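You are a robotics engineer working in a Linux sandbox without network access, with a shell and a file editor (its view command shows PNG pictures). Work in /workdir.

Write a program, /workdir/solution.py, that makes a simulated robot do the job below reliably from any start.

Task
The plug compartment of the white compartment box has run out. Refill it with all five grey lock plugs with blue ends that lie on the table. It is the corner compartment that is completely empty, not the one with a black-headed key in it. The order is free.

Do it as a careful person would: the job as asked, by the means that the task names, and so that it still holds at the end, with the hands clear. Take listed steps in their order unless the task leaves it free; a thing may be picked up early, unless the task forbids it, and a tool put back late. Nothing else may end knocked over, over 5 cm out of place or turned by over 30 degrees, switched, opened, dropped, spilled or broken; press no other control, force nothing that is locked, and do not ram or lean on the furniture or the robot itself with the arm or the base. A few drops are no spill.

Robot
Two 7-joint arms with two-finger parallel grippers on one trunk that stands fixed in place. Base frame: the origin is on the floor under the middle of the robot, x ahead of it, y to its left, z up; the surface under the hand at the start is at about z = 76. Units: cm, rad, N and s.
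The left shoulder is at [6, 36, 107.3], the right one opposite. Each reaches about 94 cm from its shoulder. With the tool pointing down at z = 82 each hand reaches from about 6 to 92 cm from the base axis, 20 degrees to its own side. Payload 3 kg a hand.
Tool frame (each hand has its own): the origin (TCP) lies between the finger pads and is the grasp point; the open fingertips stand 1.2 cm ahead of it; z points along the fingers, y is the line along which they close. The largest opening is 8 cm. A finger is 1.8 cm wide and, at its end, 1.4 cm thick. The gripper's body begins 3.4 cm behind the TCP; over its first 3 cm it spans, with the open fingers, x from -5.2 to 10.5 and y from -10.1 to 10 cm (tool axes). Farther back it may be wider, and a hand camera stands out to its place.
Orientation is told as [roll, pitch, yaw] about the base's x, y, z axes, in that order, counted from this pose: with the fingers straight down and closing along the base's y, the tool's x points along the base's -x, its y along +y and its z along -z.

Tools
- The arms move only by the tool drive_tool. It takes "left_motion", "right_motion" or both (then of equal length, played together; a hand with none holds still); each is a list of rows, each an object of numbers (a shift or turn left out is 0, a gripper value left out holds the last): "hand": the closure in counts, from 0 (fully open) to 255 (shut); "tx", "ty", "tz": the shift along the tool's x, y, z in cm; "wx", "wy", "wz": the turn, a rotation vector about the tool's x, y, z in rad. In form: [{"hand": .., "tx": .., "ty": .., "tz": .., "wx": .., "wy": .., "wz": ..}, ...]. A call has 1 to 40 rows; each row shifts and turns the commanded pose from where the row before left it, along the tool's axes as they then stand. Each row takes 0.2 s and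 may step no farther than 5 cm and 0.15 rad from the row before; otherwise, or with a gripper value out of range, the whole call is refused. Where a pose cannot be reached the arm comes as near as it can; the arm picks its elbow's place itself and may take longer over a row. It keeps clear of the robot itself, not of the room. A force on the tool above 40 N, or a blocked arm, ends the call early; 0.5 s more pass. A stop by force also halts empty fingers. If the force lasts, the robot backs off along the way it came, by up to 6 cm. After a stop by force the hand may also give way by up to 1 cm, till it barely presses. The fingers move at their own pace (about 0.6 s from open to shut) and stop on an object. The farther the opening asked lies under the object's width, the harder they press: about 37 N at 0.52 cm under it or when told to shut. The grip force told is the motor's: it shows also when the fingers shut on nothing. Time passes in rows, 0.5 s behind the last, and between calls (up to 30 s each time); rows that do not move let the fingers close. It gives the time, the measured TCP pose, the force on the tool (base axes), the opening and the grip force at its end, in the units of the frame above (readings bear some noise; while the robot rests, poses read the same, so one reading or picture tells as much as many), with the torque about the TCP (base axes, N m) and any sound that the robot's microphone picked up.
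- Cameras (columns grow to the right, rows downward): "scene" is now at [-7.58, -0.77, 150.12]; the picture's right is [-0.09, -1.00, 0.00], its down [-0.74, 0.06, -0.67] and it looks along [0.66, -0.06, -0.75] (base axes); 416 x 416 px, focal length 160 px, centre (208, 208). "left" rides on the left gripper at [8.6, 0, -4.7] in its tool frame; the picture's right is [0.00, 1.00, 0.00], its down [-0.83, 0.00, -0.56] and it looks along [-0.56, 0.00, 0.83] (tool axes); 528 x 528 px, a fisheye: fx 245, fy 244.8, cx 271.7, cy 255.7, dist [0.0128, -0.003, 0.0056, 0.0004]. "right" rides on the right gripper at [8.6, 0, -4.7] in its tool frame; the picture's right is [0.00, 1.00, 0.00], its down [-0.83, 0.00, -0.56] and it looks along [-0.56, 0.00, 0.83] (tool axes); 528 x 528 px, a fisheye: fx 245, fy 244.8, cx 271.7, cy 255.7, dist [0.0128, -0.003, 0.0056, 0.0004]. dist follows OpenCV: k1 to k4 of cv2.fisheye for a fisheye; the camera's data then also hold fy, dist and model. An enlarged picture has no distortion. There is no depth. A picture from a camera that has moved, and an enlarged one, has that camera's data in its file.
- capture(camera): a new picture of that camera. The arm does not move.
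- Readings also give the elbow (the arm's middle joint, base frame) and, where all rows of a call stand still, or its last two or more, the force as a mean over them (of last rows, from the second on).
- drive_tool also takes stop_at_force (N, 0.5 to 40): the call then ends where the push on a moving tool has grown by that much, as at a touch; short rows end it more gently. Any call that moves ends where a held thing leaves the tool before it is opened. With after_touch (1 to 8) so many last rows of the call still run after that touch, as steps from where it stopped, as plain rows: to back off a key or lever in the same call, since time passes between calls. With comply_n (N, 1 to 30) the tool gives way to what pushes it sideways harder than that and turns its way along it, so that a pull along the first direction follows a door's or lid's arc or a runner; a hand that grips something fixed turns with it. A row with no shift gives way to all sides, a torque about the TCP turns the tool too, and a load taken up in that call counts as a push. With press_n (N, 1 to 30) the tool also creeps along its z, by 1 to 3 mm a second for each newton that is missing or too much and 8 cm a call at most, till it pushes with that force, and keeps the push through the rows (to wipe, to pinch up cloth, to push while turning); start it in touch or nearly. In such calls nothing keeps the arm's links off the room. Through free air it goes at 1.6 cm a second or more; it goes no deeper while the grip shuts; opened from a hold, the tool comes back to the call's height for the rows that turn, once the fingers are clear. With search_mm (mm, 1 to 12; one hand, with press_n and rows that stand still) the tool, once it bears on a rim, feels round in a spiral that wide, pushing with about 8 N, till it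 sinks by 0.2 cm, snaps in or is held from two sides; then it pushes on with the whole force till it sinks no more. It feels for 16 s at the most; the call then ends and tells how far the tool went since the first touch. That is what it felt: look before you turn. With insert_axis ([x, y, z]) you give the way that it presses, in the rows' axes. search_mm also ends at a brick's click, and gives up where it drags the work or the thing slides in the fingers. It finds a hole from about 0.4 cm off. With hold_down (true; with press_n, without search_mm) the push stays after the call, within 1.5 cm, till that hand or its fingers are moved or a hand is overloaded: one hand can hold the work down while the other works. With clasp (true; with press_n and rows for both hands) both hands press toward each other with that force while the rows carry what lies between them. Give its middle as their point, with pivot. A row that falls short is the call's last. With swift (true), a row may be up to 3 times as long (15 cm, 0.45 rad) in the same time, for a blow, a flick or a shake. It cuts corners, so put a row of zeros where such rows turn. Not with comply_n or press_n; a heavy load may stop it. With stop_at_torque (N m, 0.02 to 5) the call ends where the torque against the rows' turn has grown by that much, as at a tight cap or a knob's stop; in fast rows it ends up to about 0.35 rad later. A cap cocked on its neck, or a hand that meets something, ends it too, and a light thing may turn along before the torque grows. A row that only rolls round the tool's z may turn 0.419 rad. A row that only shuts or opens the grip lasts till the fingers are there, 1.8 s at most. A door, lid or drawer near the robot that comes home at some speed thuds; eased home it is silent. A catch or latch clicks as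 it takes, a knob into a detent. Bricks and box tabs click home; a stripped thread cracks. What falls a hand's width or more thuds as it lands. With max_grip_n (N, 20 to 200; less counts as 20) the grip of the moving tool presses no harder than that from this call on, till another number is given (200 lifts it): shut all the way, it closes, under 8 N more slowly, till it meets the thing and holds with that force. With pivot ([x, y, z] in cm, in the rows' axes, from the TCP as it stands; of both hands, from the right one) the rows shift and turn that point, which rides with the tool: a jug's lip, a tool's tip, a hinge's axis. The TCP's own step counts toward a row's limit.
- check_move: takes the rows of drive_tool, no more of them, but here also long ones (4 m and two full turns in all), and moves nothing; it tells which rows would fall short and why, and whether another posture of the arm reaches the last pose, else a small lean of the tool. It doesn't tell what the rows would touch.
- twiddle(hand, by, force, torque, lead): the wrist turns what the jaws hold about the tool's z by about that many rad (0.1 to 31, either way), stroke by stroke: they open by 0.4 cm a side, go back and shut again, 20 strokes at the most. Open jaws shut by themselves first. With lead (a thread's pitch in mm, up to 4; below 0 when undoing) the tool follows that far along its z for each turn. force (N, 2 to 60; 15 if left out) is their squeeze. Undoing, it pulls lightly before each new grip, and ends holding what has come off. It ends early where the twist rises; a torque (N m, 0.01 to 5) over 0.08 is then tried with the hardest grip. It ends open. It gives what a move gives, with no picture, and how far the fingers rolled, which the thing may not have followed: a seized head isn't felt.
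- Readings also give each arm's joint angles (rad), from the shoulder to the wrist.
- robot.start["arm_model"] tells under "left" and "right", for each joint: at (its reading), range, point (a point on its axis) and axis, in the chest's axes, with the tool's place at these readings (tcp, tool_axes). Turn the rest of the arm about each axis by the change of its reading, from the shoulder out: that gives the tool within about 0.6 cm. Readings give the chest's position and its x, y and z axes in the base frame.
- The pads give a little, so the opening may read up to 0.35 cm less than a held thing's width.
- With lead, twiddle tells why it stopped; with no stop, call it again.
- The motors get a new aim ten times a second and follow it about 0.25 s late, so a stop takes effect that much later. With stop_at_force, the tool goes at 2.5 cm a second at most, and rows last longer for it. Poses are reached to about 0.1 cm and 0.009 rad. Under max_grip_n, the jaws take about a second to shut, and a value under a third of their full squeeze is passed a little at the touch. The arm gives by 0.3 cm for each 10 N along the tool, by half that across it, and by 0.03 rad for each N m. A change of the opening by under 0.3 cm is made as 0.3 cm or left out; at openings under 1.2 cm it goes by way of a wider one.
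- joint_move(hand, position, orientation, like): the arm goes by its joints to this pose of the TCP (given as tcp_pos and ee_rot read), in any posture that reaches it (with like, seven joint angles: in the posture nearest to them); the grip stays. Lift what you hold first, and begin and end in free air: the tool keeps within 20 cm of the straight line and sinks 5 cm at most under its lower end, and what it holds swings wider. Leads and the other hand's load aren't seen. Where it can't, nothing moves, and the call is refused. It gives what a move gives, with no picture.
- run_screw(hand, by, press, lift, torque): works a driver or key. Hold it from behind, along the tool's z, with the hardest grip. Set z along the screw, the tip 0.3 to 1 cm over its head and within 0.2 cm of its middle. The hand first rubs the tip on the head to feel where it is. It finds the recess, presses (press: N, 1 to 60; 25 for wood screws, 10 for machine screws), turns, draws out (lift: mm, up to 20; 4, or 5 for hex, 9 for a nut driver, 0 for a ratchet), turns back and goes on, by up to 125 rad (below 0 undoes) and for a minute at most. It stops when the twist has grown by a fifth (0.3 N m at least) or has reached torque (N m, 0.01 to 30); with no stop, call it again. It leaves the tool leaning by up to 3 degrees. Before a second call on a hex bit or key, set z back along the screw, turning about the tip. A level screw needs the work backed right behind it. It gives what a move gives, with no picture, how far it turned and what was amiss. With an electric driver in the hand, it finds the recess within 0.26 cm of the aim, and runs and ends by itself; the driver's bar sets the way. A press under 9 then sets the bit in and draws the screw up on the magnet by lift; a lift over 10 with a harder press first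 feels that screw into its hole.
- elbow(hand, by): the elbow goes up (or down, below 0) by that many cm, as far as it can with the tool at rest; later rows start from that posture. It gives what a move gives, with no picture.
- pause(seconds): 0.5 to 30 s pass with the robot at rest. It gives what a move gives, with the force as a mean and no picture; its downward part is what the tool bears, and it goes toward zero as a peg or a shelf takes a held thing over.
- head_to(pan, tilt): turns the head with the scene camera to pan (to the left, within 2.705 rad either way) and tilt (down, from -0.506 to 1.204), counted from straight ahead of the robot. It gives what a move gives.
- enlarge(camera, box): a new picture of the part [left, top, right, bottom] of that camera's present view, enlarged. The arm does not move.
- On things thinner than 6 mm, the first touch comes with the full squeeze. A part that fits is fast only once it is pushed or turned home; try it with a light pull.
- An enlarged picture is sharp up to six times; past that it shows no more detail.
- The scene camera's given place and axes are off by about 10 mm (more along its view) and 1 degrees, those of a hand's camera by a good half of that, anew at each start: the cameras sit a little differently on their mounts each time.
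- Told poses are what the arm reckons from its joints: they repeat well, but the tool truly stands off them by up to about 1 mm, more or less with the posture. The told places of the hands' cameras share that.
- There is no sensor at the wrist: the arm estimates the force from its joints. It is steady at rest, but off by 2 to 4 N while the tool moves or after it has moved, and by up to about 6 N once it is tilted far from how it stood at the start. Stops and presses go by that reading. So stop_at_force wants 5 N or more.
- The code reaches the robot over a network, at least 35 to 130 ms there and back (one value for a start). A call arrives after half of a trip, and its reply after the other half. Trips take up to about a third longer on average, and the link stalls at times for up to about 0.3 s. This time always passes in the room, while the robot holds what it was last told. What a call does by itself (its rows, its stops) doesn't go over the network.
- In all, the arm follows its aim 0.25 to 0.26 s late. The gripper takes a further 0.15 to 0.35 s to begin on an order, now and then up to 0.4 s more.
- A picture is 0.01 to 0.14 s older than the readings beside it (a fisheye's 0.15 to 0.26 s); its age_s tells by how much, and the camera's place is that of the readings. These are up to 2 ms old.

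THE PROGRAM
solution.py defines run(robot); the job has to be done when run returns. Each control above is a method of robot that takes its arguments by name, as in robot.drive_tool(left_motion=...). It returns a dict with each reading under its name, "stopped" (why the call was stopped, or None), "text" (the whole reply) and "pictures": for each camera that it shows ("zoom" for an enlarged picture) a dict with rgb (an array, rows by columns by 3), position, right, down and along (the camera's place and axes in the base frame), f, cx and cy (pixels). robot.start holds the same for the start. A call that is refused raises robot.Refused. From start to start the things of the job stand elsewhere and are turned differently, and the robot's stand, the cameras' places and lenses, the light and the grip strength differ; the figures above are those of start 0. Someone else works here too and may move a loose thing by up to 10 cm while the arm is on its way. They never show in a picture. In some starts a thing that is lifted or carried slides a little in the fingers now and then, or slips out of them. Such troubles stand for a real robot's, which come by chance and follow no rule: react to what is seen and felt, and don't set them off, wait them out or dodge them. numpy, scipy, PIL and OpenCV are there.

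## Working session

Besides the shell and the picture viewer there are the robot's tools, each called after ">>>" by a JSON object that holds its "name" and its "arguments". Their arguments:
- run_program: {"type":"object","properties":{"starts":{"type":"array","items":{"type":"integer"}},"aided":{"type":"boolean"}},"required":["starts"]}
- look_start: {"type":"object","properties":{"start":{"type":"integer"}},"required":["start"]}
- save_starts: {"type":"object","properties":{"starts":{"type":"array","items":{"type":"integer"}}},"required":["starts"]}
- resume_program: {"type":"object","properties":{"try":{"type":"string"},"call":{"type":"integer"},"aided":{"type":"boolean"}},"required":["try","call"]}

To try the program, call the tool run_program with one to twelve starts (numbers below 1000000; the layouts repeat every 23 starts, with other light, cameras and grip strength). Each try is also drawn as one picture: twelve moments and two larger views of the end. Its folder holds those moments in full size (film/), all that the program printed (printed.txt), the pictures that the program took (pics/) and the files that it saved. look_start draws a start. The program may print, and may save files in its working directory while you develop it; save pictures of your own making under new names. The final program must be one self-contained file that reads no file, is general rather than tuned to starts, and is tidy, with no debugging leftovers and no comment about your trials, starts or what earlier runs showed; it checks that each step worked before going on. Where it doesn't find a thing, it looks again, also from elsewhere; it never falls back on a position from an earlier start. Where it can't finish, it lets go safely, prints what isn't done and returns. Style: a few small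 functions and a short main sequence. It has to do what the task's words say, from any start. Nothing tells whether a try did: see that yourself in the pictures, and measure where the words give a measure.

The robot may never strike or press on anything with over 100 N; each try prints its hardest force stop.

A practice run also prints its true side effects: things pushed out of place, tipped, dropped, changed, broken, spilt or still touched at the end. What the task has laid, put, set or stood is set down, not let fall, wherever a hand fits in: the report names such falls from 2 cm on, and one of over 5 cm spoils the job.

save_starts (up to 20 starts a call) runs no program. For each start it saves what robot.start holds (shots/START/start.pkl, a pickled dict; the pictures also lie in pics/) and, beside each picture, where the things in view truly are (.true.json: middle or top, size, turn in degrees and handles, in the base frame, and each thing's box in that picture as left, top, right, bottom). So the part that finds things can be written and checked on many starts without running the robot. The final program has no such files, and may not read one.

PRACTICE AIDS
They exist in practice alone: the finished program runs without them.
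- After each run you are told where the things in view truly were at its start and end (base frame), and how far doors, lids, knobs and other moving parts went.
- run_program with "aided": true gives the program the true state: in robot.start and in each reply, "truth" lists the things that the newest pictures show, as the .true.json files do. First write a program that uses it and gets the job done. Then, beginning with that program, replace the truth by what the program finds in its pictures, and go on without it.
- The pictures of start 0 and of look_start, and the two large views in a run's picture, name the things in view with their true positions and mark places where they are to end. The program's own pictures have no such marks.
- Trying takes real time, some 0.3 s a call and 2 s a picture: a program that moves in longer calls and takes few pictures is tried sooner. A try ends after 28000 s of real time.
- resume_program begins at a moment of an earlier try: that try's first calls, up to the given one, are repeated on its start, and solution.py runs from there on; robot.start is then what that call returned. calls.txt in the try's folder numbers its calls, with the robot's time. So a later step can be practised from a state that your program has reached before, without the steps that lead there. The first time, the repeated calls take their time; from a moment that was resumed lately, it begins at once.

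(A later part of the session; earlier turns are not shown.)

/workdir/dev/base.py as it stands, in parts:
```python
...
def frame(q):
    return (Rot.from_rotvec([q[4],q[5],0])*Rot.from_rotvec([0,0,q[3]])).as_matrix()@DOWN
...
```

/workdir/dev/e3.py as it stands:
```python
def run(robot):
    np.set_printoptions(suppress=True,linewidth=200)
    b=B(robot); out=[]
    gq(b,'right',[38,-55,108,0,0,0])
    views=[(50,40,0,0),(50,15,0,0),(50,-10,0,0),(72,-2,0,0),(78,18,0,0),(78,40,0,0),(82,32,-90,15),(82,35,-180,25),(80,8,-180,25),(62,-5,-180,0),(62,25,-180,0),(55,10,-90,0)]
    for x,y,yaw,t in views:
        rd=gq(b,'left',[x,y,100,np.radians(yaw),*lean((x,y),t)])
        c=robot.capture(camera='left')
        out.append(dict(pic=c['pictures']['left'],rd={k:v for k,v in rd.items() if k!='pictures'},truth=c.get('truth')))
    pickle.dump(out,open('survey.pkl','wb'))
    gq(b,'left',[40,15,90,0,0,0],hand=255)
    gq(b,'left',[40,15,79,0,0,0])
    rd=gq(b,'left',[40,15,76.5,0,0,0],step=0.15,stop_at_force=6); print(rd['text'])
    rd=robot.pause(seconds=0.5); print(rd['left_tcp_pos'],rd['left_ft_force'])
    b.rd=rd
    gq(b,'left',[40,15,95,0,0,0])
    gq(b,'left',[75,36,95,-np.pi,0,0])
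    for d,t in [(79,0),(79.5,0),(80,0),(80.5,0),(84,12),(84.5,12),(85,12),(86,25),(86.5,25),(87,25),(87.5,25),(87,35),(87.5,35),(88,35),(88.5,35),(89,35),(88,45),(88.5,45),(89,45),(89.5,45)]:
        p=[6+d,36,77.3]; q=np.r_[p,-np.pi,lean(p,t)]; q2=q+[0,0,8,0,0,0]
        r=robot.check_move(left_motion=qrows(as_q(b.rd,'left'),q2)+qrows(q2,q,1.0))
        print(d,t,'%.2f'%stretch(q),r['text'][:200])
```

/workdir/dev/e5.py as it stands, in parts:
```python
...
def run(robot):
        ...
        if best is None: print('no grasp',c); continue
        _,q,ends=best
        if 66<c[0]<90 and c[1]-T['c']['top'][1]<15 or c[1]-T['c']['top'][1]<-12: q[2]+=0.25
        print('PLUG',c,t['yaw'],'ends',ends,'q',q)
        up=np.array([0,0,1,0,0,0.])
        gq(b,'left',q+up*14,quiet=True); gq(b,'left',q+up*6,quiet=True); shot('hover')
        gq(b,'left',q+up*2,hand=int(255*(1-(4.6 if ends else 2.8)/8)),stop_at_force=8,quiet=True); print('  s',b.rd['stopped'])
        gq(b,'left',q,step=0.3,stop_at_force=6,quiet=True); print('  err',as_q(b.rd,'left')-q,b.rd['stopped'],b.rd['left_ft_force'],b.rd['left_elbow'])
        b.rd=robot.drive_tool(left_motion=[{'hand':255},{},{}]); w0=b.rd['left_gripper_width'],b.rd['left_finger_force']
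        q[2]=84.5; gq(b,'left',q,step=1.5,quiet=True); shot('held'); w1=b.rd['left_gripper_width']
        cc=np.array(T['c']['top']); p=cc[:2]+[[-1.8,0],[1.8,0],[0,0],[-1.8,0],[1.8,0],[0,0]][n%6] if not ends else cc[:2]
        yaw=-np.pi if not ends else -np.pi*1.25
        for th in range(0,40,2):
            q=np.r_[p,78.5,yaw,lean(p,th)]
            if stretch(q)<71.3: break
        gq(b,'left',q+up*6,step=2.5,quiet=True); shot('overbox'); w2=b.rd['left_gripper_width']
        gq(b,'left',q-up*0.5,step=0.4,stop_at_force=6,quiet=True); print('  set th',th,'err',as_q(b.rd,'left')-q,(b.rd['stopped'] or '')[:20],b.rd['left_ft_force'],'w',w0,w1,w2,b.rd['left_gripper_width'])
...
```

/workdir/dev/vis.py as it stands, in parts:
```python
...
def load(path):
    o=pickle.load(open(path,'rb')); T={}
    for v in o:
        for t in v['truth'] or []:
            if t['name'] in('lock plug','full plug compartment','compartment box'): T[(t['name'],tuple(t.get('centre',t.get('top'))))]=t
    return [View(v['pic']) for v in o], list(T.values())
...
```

View /tmp/v.png

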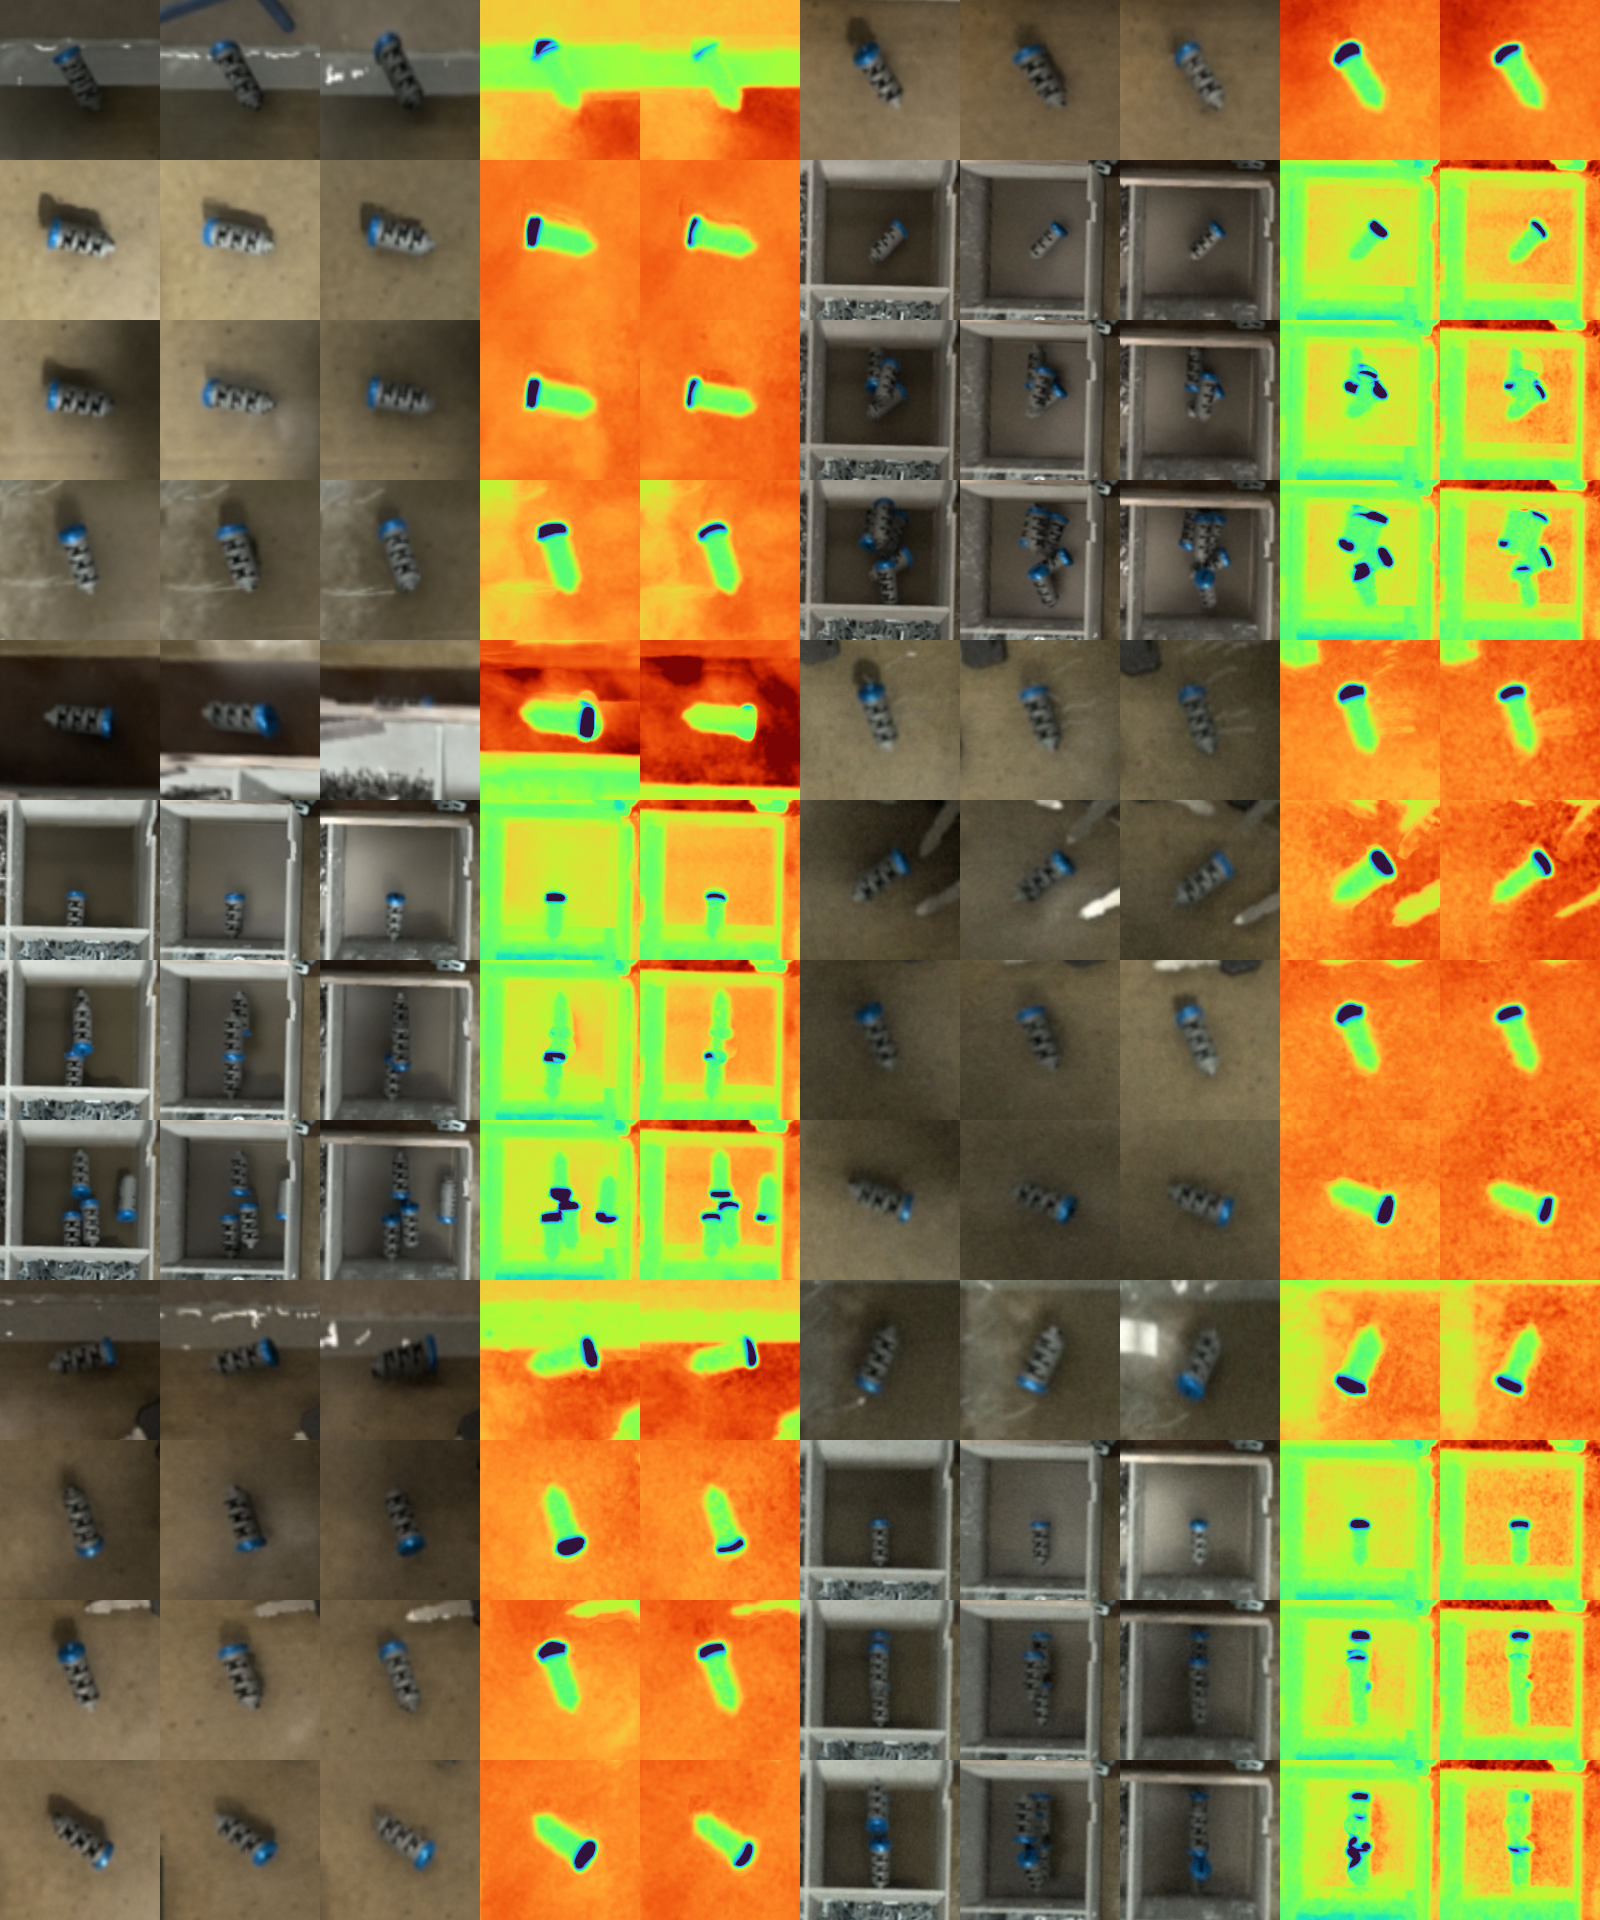

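```bash
cd /workdir; cat > dev/p1_head.py <<'EOF'
"""Refill the empty corner compartment of the box with the five blue-ended lock plugs.

Lengths are in cm and angles in rad. A pose is [x, y, z, yaw, lean about x, lean about y]
of the TCP in the base frame, counted from the fingers pointing straight down.
"""
import itertools
from collections import namedtuple

import cv2
import numpy as np
from scipy import ndimage
from scipy.optimize import least_squares, minimize
from scipy.spatial.transform import Rotation

PLUGS = 5
PLUG_LENGTH, PLUG_WIDTH = 3.3, 1.15
AXIS_HEIGHT = 0.67          # of a lying plug, over what it lies on
HEAD_OFFSET = 1.45          # from a plug's middle to the middle of its blue end

CELL = np.array([8.97, 9.55])   # pitch of the box's 3 x 2 compartments, along and across
WALL, RIM, FLOOR = 0.35, 4.8, 0.3

TABLE_GUESS = 76.0
SHOULDER = np.array([6.0, 36.0, 107.3])
WRIST_BEHIND, WRIST_ASIDE = 20.7, 8.8   # the wrist joint, from the TCP
MAX_STRETCH = 71.4                      # shoulder to wrist
YAW_RANGE = (-4.0, 0.9)
PARKED = np.array([38.0, -55.0, 108.0, 0.0, 0.0, 0.0])
FULL_OPENING = 8.0
TOUCH_FORCE = 6.0
DOWN = np.diag([-1.0, 1.0, -1.0])
UP = np.array([0.0, 0.0, 1.0, 0.0, 0.0, 0.0])

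Plug = namedtuple("Plug", "centre heading")
Grasp = namedtuple("Grasp", "pose opening width load")


class Trouble(Exception):
    """A step did not work out; the scene has to be looked at anew."""


EOF
cat > dev/p2_vision.py <<'EOF'
# ------------------------------------------------------------------ pictures

def heading_vector(angle):
    return np.stack([np.cos(angle), np.sin(angle)], axis=-1)


def place(points, centre, angle):
    """Points of a plane frame at (centre, angle), in the base frame."""
    c, s = np.cos(angle), np.sin(angle)
    return np.asarray(points) @ np.array([[c, s], [-s, c]]) + centre


def lattice(*axes):
    """All combinations of the given values, one a row."""
    return np.stack(np.meshgrid(*axes, indexing="ij"), axis=-1).reshape(-1, len(axes))


class Grid:
    """A square raster over the table."""

    def __init__(self, centre, half, step):
        ticks = np.arange(-half, half + step / 2, step)
        self.origin, self.step = np.asarray(centre[:2]) - half, step
        self.xy = lattice(ticks, ticks).reshape(len(ticks), len(ticks), 2) + centre[:2]

    def at(self, z):
        return np.dstack([self.xy, np.full(self.xy.shape[:2], z)])

    def read(self, image, xy, order=1):
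        index = (np.reshape(xy, (-1, 2)) - self.origin) / self.step
        return ndimage.map_coordinates(image, index.T, order=order).reshape(np.shape(xy)[:-1])

    def blur(self, image, width):
        return cv2.GaussianBlur(np.float32(image), (0, 0), width / self.step)


class View:
    """A picture of the hand's fisheye camera, as log brightness and log colour ratios."""

    def __init__(self, picture, opening):
        self.picture, self.opening = picture, opening
        self.logs = np.log(cv2.GaussianBlur(np.float32(picture["rgb"]), (0, 0), 0.7) + 8)
        self.correct(np.zeros(6), np.zeros(3))

    def correct(self, mount, wood):
        """Apply the camera's mounting error, and count colours from that of the table."""
        told = np.column_stack([self.picture[key] for key in ("right", "down", "along")])
        self.eye = self.picture["position"] + told @ mount[:3]
        self.axes = told @ Rotation.from_rotvec(mount[3:6]).as_matrix()
        red, green, blue = np.moveaxis(self.logs - np.float32(wood), 2, 0)
        self.layers = {"light": (red + green + blue) / 3, "cold": blue - red, "green": green - red}

    def sample(self, layer, points):
        """A layer at an array of points; NaN where the picture ends or the gripper hides them."""
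        x, y, z = np.moveaxis((points - self.eye) @ self.axes, -1, 0)
        radius = np.hypot(x, y) + 1e-9
        angle = np.arctan2(radius, z)
        lens = self.picture
        scale = angle * np.polyval(np.r_[lens["dist"][::-1], 1], angle ** 2) / radius
        u, v = lens["cx"] + lens["f"] * scale * x, lens["cy"] + lens["fy"] * scale * y
        values = cv2.remap(self.layers[layer], np.float32(u), np.float32(v), cv2.INTER_LINEAR,
                           borderValue=np.nan)
        by_finger = (abs(x) > (self.opening / 2 - 1.1) / 10.5 * z) & (abs(x) < (self.opening / 2 + 3.6) / 7 * z)
        values[(angle > 1.02) | (y > 0.62 * z) | (by_finger & (y > 0.26 * z))] = np.nan
        return values

    def detail(self, grid, z, fine, coarse):
        """Band-passed brightness on the level z."""
        light = self.sample("light", grid.at(z))
        seen = np.isfinite(light)
        low = [grid.blur(np.nan_to_num(light), width) / (grid.blur(seen, width) + 1e-6)
               for width in (fine, coarse)]
        return np.where(seen, low[0] - low[1], np.nan)


def consensus(images, share=0.5, least=1):
    """The quantile of several images over those that show a pixel; 0 where too few do."""
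    ordered = np.sort(images, axis=0)
    count = np.isfinite(ordered).sum(axis=0)
    rank = np.maximum(count - 1, 0) * share
    low, high = (np.take_along_axis(ordered, f(rank).astype(int)[None], 0)[0] for f in (np.floor, np.ceil))
    return np.where(count >= least, low + (high - low) * (rank % 1), 0).astype(np.float32)


def mosaic(views, layer, grid, z, share=0.5, least=1):
    return consensus([view.sample(layer, grid.at(z)) for view in views], share, least)


def roughness(views, grid, z):
    """How much sharp detail the views show on the level z."""
    return consensus([grid.blur(abs(view.detail(grid, z, 0.05, 0.3)), 0.12) for view in views])


# ------------------------------------------------------------------ camera mount

def match_table(views, table):
    """Pairs of rays, in two views' own axes, that show the same patch of the table."""
    grid, half, slack = Grid([66.0, 20.0], 45, 0.15), 16, 14
    points, reach, patterns, pairs = grid.at(table), half + slack, [], []
    for view in views:
        detail = view.detail(grid, table, 0.15, 0.75)
        near = np.linalg.norm(grid.xy - view.eye[:2], axis=2) < 1.2 * (view.eye[2] - table)
        usable = ndimage.minimum_filter(np.isfinite(detail) & near, 2 * reach + 1, mode="constant")
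        patterns.append((np.float32(np.tanh(12 * np.nan_to_num(detail))), usable))
    for i, j in itertools.combinations(range(len(views)), 2):
        for a, b in np.argwhere((patterns[i][1] & patterns[j][1])[::16, ::16]) * 16:
            patch = patterns[i][0][a - half:a + half + 1, b - half:b + half + 1]
            window = patterns[j][0][a - reach:a + reach + 1, b - reach:b + reach + 1]
            fit = cv2.matchTemplate(window, patch, cv2.TM_CCOEFF_NORMED)
            r, c = np.unravel_index(fit.argmax(), fit.shape)
            if fit[r, c] > 0.55 and 0 < min(r, c) and max(r, c) < 2 * slack:
                sides = np.array([[fit[r - 1, c], fit[r, c - 1]], [fit[r + 1, c], fit[r, c + 1]]])
                shift = np.array([r, c]) - slack + (sides[0] - sides[1]) / (2 * sides.sum(0) - 4 * fit[r, c] - 1e-9)
                other = points[a, b] + np.r_[shift * grid.step, 0]
                pairs.append((i, j, (points[a, b] - views[i].eye) @ views[i].axes,
                              (other - views[j].eye) @ views[j].axes))
    return pairs


def fit_mount(views, pairs, table):
    """The camera's shift and turn on its mount that make the paired rays meet on the table,
    and the points where they then do."""
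    first, second, first_rays, second_rays = map(np.array, zip(*pairs))
    eyes, axes = np.array([v.eye for v in views]), np.array([v.axes for v in views])

    def hits(mount, index, rays):
        eye = eyes[index] + axes[index] @ mount[:3]
        ray = np.einsum("nij,nj->ni", axes[index], Rotation.from_rotvec(mount[3:]).apply(rays))
        return (eye + ray * ((table - eye[:, 2]) / ray[:, 2])[:, None])[:, :2]

    def gaps(mount):
        return (hits(mount, first, first_rays) - hits(mount, second, second_rays)).ravel()

    mount = np.zeros(6)
    for scale in (0.4, 0.15, 0.06):
        mount = least_squares(gaps, mount, loss="cauchy", f_scale=scale, x_scale=[1] * 3 + [0.03] * 3).x
    met = np.linalg.norm(gaps(mount).reshape(-1, 2), axis=1) < 0.15
    return mount, hits(mount, first, first_rays)[met]


# ------------------------------------------------------------------ plugs

def blue_spots(view, table):
    """Where on the table's level a view shows blue spots no larger than a few plug ends."""
    grid = Grid(view.eye, 1.6 * (view.eye[2] - table), 0.12)
    cold = np.nan_to_num(view.sample("cold", grid.at(table + AXIS_HEIGHT)))
    labels, count = ndimage.label(cold > 0.7)
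    ids = np.arange(1, count + 1)
    area = ndimage.sum(cold > 0.7, labels, ids) * grid.step ** 2
    ids = ids[(area > 0.12) & (area < 6) & (ndimage.maximum(cold, labels, ids) > 0.85)]
    middles = np.reshape(ndimage.center_of_mass(cold - 0.6, labels, ids), (-1, 2))
    return np.column_stack([grid.origin + middles * grid.step, np.full(len(ids), table + AXIS_HEIGHT)])


def find_heads(views, table):
    """The plugs' blue ends: points on or a little over the table where blue rays meet."""
    spots = [(i, view.eye, spot) for i, view in enumerate(views) for spot in blue_spots(view, table)]
    if not spots:
        return []
    source, eyes, rays = map(np.array, zip(*spots))
    rays = (rays - eyes) / (rays - eyes)[:, 2:]
    levels = table + np.arange(0.2, 7.0, 0.1)
    tracks = eyes + (levels[:, None, None] - eyes[:, 2:]) * rays
    apart = np.linalg.norm(tracks[:, :, None] - tracks[:, None], axis=3)
    votes = np.clip(1 - (apart / 0.7) ** 2, 0, 1) * (source[:, None] != source)
    heads = []
    while votes.max() > 0.4:
        level, ray = np.unravel_index(votes.sum(axis=2).argmax(), votes.shape[:2])
        members = np.r_[ray, np.flatnonzero(votes[level, ray])]
        head = tracks[level, members].mean(axis=0)
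        shown = [view.sample("cold", head[None, None])[0, 0] for view in views
                 if np.linalg.norm(view.eye[:2] - head[:2]) < view.eye[2] - head[2]]
        if len(set(source[members])) >= 0.3 * np.isfinite(shown).sum():
            heads.append(head)
        votes[:, members] = votes[:, :, members] = 0
    return heads


def fit_plug(views, head, table):
    """The plug that ends in this blue head, or None if no grey body adjoins it."""
    z = table + AXIS_HEIGHT if head[2] < table + 1.4 else head[2] - 0.1
    grid = Grid(head, 4.5, 0.05)
    cold = mosaic(views, "cold", grid, z)
    blue = grid.blur(np.clip((cold - 0.55) / 0.4, 0, 1), 0.12)
    body = grid.blur(np.clip(cold / 0.35, -0.3, 1) + np.clip(roughness(views, grid, z) / 0.1, 0, 1), 0.1)
    along = np.linspace(-1.1, 1.1, 12)
    parts = [lattice([HEAD_OFFSET], np.linspace(-0.55, 0.55, 7)), lattice(along, [-0.4, -0.15, 0.15, 0.4]),
             lattice(along, [-0.95, 0.95])]

    def scores(pose):
        end, inside, beside = (place(part, pose[:2], pose[2]) for part in parts)
        return grid.read(blue, end).mean(), grid.read(body, inside).mean() - grid.read(body, beside).mean()

    def cost(pose):
        return -sum(scores(pose))

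    start = min((np.r_[head[:2] - HEAD_OFFSET * heading_vector(angle), angle]
                 for angle in np.radians(np.arange(0, 360, 6))), key=cost)
    pose = minimize(cost, start, method="Nelder-Mead",
                    options={"initial_simplex": np.vstack([start, start + 0.15 * np.eye(3)])}).x
    fit_plug.dbg = scores(pose)
    return Plug(np.r_[pose[:2], z], pose[2]) if min(scores(pose)) > 0.15 else None


# ------------------------------------------------------------------ the box

class Box:
    """The compartment box: its middle, the heading of its long side and the table's height."""

    def __init__(self, centre, angle, table):
        self.centre, self.angle, self.table = centre, angle, table

    def local(self, xy):
        return place(xy - self.centre, 0, -self.angle)

    def middle(self, cell):
        return place(cell * CELL, self.centre, self.angle)

    def within(self, xy, cell, margin=0.0):
        return np.all(abs(self.local(xy) - cell * CELL) < CELL / 2 - margin, axis=-1)

    def covers(self, xy, margin):
        return np.all(abs(self.local(xy)) < CELL * [1.5, 1] + margin, axis=-1)

    def on_wall(self, xy, margin):
        off_line = abs((self.local(xy) + CELL * [0, 0.5] + CELL * 10) % CELL - CELL / 2)
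        return self.covers(xy, WALL / 2 + margin) & (off_line.min(axis=-1) < WALL / 2 + margin)


RIM_LINES = CELL * np.vstack([lattice(np.linspace(-1.5, 1.5, 91), [-1, 0, 1]),
                              lattice([-1.5, -0.5, 0.5, 1.5], np.linspace(-1, 1, 61))])


def rim_ridges(views, grid, table):
    """Thin bright lines that the views agree on, at the height of the box's rim."""
    return consensus([np.clip(view.detail(grid, table + RIM, 0.12, 0.5) / 0.15, -1, 1) for view in views], 0.3)


def find_box(views, table, centre, half):
    """The box within a square round centre, by its rim's pattern; None if that isn't there."""
    grid = Grid(centre, half, 0.15)
    ridges = rim_ridges(views, grid, table)
    coarse, guesses = grid.blur(np.maximum(ridges, 0), 0.2)[::2, ::2], []
    for angle in np.radians(np.arange(0, 180, 2)):
        pattern = np.zeros((121, 121), np.float32)
        pattern[tuple(np.round(place(RIM_LINES, 0, angle) / (2 * grid.step) + 60).astype(int).T)] = 1
        fit = cv2.filter2D(coarse, -1, pattern - cv2.blur(pattern, (7, 7)), borderType=cv2.BORDER_CONSTANT)
        guesses.append((fit.max() / pattern.sum(), *grid.xy[::2, ::2].reshape(-1, 2)[fit.argmax()], angle))
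    start = np.array(max(guesses)[1:])
    best = minimize(lambda pose: -grid.read(ridges, place(RIM_LINES, pose[:2], pose[2])).mean(), start,
                    method="Nelder-Mead",
                    options={"initial_simplex": np.vstack([start, start + np.diag([0.2, 0.2, 0.015])])})
    find_box.dbg = -best.fun
    return Box(best.x[:2], best.x[2], table) if -best.fun > 0.2 else None


def fullness(views, box, cell):
    """How much detail shows on the part of a compartment's floor that the views look onto."""
    grid, floor, details = Grid(box.middle(cell), 6.5, 0.1), box.table + FLOOR, []
    for view in views:
        through = grid.xy + (view.eye[:2] - grid.xy) * (RIM - FLOOR) / (view.eye[2] - floor)
        clear = box.within(grid.xy, cell, 0.8) & box.within(through, cell, 0.8)
        details.append(np.where(clear, abs(view.detail(grid, floor, 0.08, 0.4)), np.nan))
    shown = np.isfinite(details).any(axis=0)
    return consensus(details)[shown].mean() if shown.sum() * grid.step ** 2 > 25 else np.nan


EOF
cat > dev/offline.py <<'EOF'
import sys,pickle,glob,time,os,warnings
import numpy as np, cv2
np.set_printoptions(suppress=True,linewidth=200,precision=2)
def module():
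    ns={}
    src=''.join(open(f).read() for f in sorted(glob.glob('/workdir/dev/p[0-9]_*.py')))
    exec(compile(src,'parts','exec'),ns); return ns
S=module(); globals().update({k:v for k,v in S.items() if not k.startswith('__')})
def loadlog(path):
    o=pickle.load(open(path,'rb'))
    V=[View(v['pic'],v['rd']['left_gripper_width']) for v in o]
    for v,e in zip(V,o): v.tag=e.get('tag','survey'); v.truth=e['truth'] or []; v.rd=e['rd']
    Sv=[]
    for v in V:
        if v.tag!='survey': break
        Sv.append(v)
    f=path+'.mount.npy'
    if os.path.exists(f): m=np.load(f)
    else:
        t=time.time(); pairs=match_table(Sv,76.0); m,pts=fit_mount(Sv,pairs,76.0); np.save(f,m); print('cal',len(pairs),len(pts),m[:3],np.degrees(m[3:]),time.time()-t)
    wood=np.median(np.array([v.logs[60:300,120:420] for v in Sv]).reshape(-1,3),axis=0)
    for v in V: v.correct(m,wood)
    return V,Sv
def truth_plugs(vs):
    T={}
    for v in vs:
        for t in v.truth:
            if t['name']=='lock plug': T[tuple(np.round(np.array(t['centre'])/0.6))]=t
    return list(T.values())
def groups(V,tag):
    P=[v for v in V if v.tag==tag]; return [P[k:k+3] for k in range(0,len(P),3)]
def report(vs,heads,T,near=None):
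    out=[]
    for h in heads:
        if near is not None and np.linalg.norm(h[:2]-near[:2])>9: continue
        p=fit_plug(vs,h,76.0); sc=np.array(fit_plug.dbg)
        if p is None: out.append(f'REJ{h}{sc}'); continue
        t=min(T,key=lambda t:np.linalg.norm(t['centre']-p.centre)); e=p.centre-t['centre']
        if np.linalg.norm(e)>1.5: out.append(f'FALSE{h}{sc}'); continue
        da=(np.degrees(p.heading)-t['yaw']+90)%180-90
        out.append('(%.2f %.2f z%.1f a%.0f s%.1f/%.1f)'%(e[0],e[1],h[2]-76,da,*sc))
    return ' '.join(out)
EOF
cat > /tmp/a.py <<'EOF'
import sys; sys.path.insert(0,'dev')
from offline import *
for p in sorted(glob.glob('runs/00[567]*/log.pkl')+glob.glob('runs/00[56]*/survey.pkl')):
    print(p); V,Sv=loadlog(p); T=truth_plugs(Sv)
    t=time.time(); H=find_heads(Sv,76.0); t1=time.time()-t
    print(' survey',len(H),'%.1fs'%t1,report(Sv,H,T))
    t=time.time(); b=find_box(Sv,76.0,[70,15],45)
    c=[t['top'] for v in Sv for t in v.truth if t['name']=='full plug compartment'][0]
    cells=lattice([-1,1],[-.5,.5])
    print(' box',b.centre,'%.1f %.2f'%(np.degrees(b.angle),find_box.dbg),np.array([fullness(Sv,b,k)*10 for k in cells]),b.middle(cells[2])-c[:2],'%.1fs'%(time.time()-t))
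    for vs in groups(V,'plug'):
        print('  look',report(vs,find_heads(vs,76.0),truth_plugs(vs),np.array(vs[1].rd['left_tcp_pos'])))
    for vs in groups(V,'box'):
        b2=find_box(vs,76.0,b.centre,28); H=find_heads(vs,76.0)
        print('  box',b2.centre-b.centre,'%.1f %.2f'%(np.degrees(b2.angle),find_box.dbg),sum(b2.within(h[:2],cells[2]) for h in H),end=';')
    print()
    for v in V:
        if v.tag=='overbox':
            g=Grid(b.centre,20,0.15); r=rim_ridges([v],g,76.0); L=place(RIM_LINES,b.centre,b.angle); 
            sc=[]
            for d in([0,0],[1,0],[0,1],[-1,0],[0,-1],[2,2]):
                x=g.read(r,L+d); sc.append(x[x!=0].mean())
            print(np.array(sc),end=' ')
    print()
EOF
python3 /tmp/a.py 2>&1
```

```text
runs/005_start1/survey.pkl
cal 2801 1752 [-0.22 -0.57 -0.19] [ 0.11  0.11 -0.36] 1.6976275444030762
 survey 5 0.9s (-0.17 -0.06 z0.7 a-1 s0.9/1.2) (0.07 -0.01 z0.6 a2 s0.9/0.8) (-0.14 -0.12 z0.8 a-1 s0.5/1.3) (-0.04 -0.00 z0.9 a1 s0.9/1.3) (0.08 0.02 z1.0 a-1 s0.2/1.2)
 box [81.75 -4.2 ] 91.2 0.55 [0.59 1.05 0.16 1.  ] [-0.17  0.07] 0.6s


runs/006_start19/survey.pkl
cal 2762 1568 [ 0.04 -0.53  0.49] [ 0.15 -0.16  0.65] 2.1030945777893066
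 survey 5 0.8s (-0.00 -0.10 z0.8 a0 s0.6/1.0) (-0.01 -0.14 z0.8 a0 s0.8/1.2) (-0.08 -0.14 z0.9 a-2 s0.7/0.7) (-0.00 -0.06 z0.8 a-0 s0.4/1.2) REJ[51.43 -4.36 77.2 ][0.13 1.3 ]
 box [76.82  5.64] 91.3 0.66 [0.79 1.05 0.14 1.01] [-0.11 -0.08] 0.7s


runs/006_start3/survey.pkl
cal 2791 1515 [-0.04 -0.11 -0.02] [ 0.42 -0.01  0.16] 2.0608179569244385
 survey 5 0.9s (-0.04 0.04 z0.8 a4 s0.9/0.7) (-0.08 -0.04 z0.8 a-1 s0.8/1.3) (0.03 0.02 z0.9 a-2 s0.6/0.9) (-0.06 0.04 z0.7 a-1 s0.9/1.3) (0.06 -0.01 z0.8 a1 s0.7/1.2)
 box [76.89  5.73] 91.5 0.66 [0.77 0.98 0.13 0.95] [-0.08  0.03] 0.7s


runs/006_start7/survey.pkl
cal 3523 2163 [ 0.47 -0.09  0.26] [ 0.04  0.34 -0.44] 2.078899621963501
 survey 4 0.9s (0.11 0.04 z0.8 a0 s0.9/1.5) (0.12 -0.05 z0.9 a-0 s0.9/0.9) (0.20 -0.02 z0.9 a-1 s0.3/1.1) (-0.06 -0.07 z0.9 a-0 s0.2/1.4)
 box [76.91 -9.19] 91.4 0.63 [0.61 1.19 0.13 1.14] [-0.03  0.1 ] 0.7s


runs/006_start8/survey.pkl
cal 2807 1262 [0.44 0.71 0.19] [-0.08  0.18 -0.01] 2.0644822120666504
 survey 5 1.0s (-0.03 0.01 z0.8 a-1 s0.7/1.1) (0.08 0.03 z0.8 a1 s0.9/0.9) (-0.04 -0.05 z0.7 a-1 s0.6/1.0) (0.08 -0.07 z0.8 a3 s0.7/1.0) (0.05 -0.05 z0.8 a-0 s0.4/0.9)
 box [76.84  0.74] 91.5 0.55 [0.72 0.91 0.18 0.81] [-0.12  0.03] 0.7s


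runs/007_start22/log.pkl
cal 1969 1164 [-0.29  0.45  0.15] [-0.6   0.03  0.47] 1.3914728164672852
 survey 5 0.7s (0.10 0.04 z0.8 a-1 s0.6/1.0) (0.05 0.13 z0.8 a-1 s0.8/1.1) (-0.11 -0.07 z0.9 a-4 s0.9/0.8) (0.32 0.20 z1.2 a-6 s0.2/0.4) REJ[55.7  -8.42 76.7 ][0.   0.99]
 box [76.92  0.82] 91.3 0.55 [0.73 1.01 0.14 0.92] [-0.01  0.09] 0.6s
  look (0.08 0.08 z1.1 a-3 s0.8/1.1) FALSE[94.57 28.32 77.3 ][0.31 0.49]
  look (0.03 0.04 z0.8 a-0 s0.9/1.2)
  look (0.03 0.03 z0.9 a1 s0.8/1.5)
  look (0.11 0.01 z1.0 a0 s0.8/1.5)
  look (0.02 -0.23 z1.2 a-7 s0.9/0.6) (-1.00 0.17 z1.1 a-13 s0.9/1.1) (0.05 -0.11 z0.9 a-1 s0.9/0.9) (-0.00 -0.14 z1.1 a6 s0.9/0.6)
  box [0.1  0.01] 91.2 0.69 0;  box [0.1  0.01] 91.2 0.67 1;  box [0.07 0.01] 91.2 0.68 2;  box [ 0.11 -0.01] 91.1 0.73 1;  box [ 0.11 -0.03] 91.2 0.74 3;
[ 0.55 -0.03  0.22  0.24  0.19  0.03] [ 0.58  0.11  0.31  0.15  0.26 -0.19] [ 0.53  0.26  0.24  0.15  0.2  -0.13] [ 0.54 -0.06  0.2   0.19  0.2  -0.  ] 
runs/007_start5/log.pkl
cal 1672 1051 [ 0.2  -0.53  0.01] [ 0.49 -0.33 -0.22] 1.3785784244537354
 survey 5 0.8s (-0.03 0.14 z0.8 a-1 s0.7/1.2) (0.19 0.01 z0.8 a2 s0.9/1.0) (0.11 0.07 z0.9 a-1 s0.7/1.2) REJ[63.73 -6.37 77.  ][0.07 1.08] REJ[92.49 36.7  76.8 ][0.02 0.87]
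 box [76.95  0.87] 91.4 0.54 [0.77 1.1  0.14 0.99] [0.01 0.15] 0.6s
  look (0.02 0.05 z0.8 a1 s0.9/0.9)
  look (0.06 0.05 z1.0 a-0 s0.9/1.5)
  look (0.12 0.03 z1.0 a-0 s0.8/1.5)
  look (0.15 0.06 z0.9 a0 s0.9/1.3) (0.26 -0.01 z1.0 a0 s0.7/1.6)
  look (0.14 0.03 z1.0 a-1 s0.8/1.6)
  box [ 0.1  -0.01] 91.2 0.65 0;  box [0.06 0.02] 91.3 0.62 1;  box [0.08 0.01] 91.3 0.65 2;  box [0.09 0.01] 91.2 0.63 3;  box [ 0.08 -0.01] 91.2 0.63 4;  box [0.07 0.01] 91.2 0.63 4;
[ 0.45 -0.06  0.28  0.11  0.31  0.04] [ 0.64  0.02  0.32  0.13  0.3  -0.14] [ 0.58  0.22  0.31  0.16  0.26 -0.15] [ 0.53 -0.08  0.28  0.12  0.25 -0.  ] [ 0.59  0.02  0.31  0.12  0.3  -0.17] 
runs/007_start8/log.pkl
cal 1648 785 [0.43 0.78 0.17] [0.02 0.18 0.02] 1.3788504600524902
 survey 5 0.8s (0.06 -0.00 z0.8 a-1 s0.9/0.9) (-0.01 0.02 z0.8 a-1 s0.6/1.0) (-0.04 -0.01 z0.8 a-1 s0.6/1.0) (0.11 -0.02 z0.8 a4 s0.8/0.9) (-0.01 -0.05 z0.9 a0 s0.5/0.9)
 box [76.85  0.75] 91.3 0.49 [0.69 0.91 0.19 0.81] [-0.08  0.02] 0.6s
  look (0.02 -0.02 z1.1 a-0 s0.7/1.4) (0.02 -0.03 z1.1 a-0 s0.8/1.4)
  look (-0.09 -0.09 z0.9 a-1 s0.9/1.5)
  look (0.03 -0.05 z1.1 a-0 s0.8/1.5)
  look (0.01 -0.08 z0.8 a1 s0.9/1.4)
  look (-0.06 0.06 z0.8 a2 s0.9/1.1)
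  box [0.13 0.  ] 91.2 0.67 0;  box [0.15 0.02] 91.1 0.68 1;  box [0.12 0.01] 91.2 0.70 2;  box [0.14 0.03] 91.1 0.72 2;  box [0.14 0.03] 91.1 0.72 3;  box [0.13 0.02] 91.1 0.71 2;
[ 0.56 -0.03  0.18  0.24  0.19  0.04] [ 0.61  0.26  0.29  0.14  0.27 -0.17] [ 0.58  0.17  0.25  0.15  0.25 -0.06] [ 0.54 -0.02  0.2   0.21  0.18  0.03] [ 0.65  0.29  0.32  0.15  0.3  -0.16] 
```

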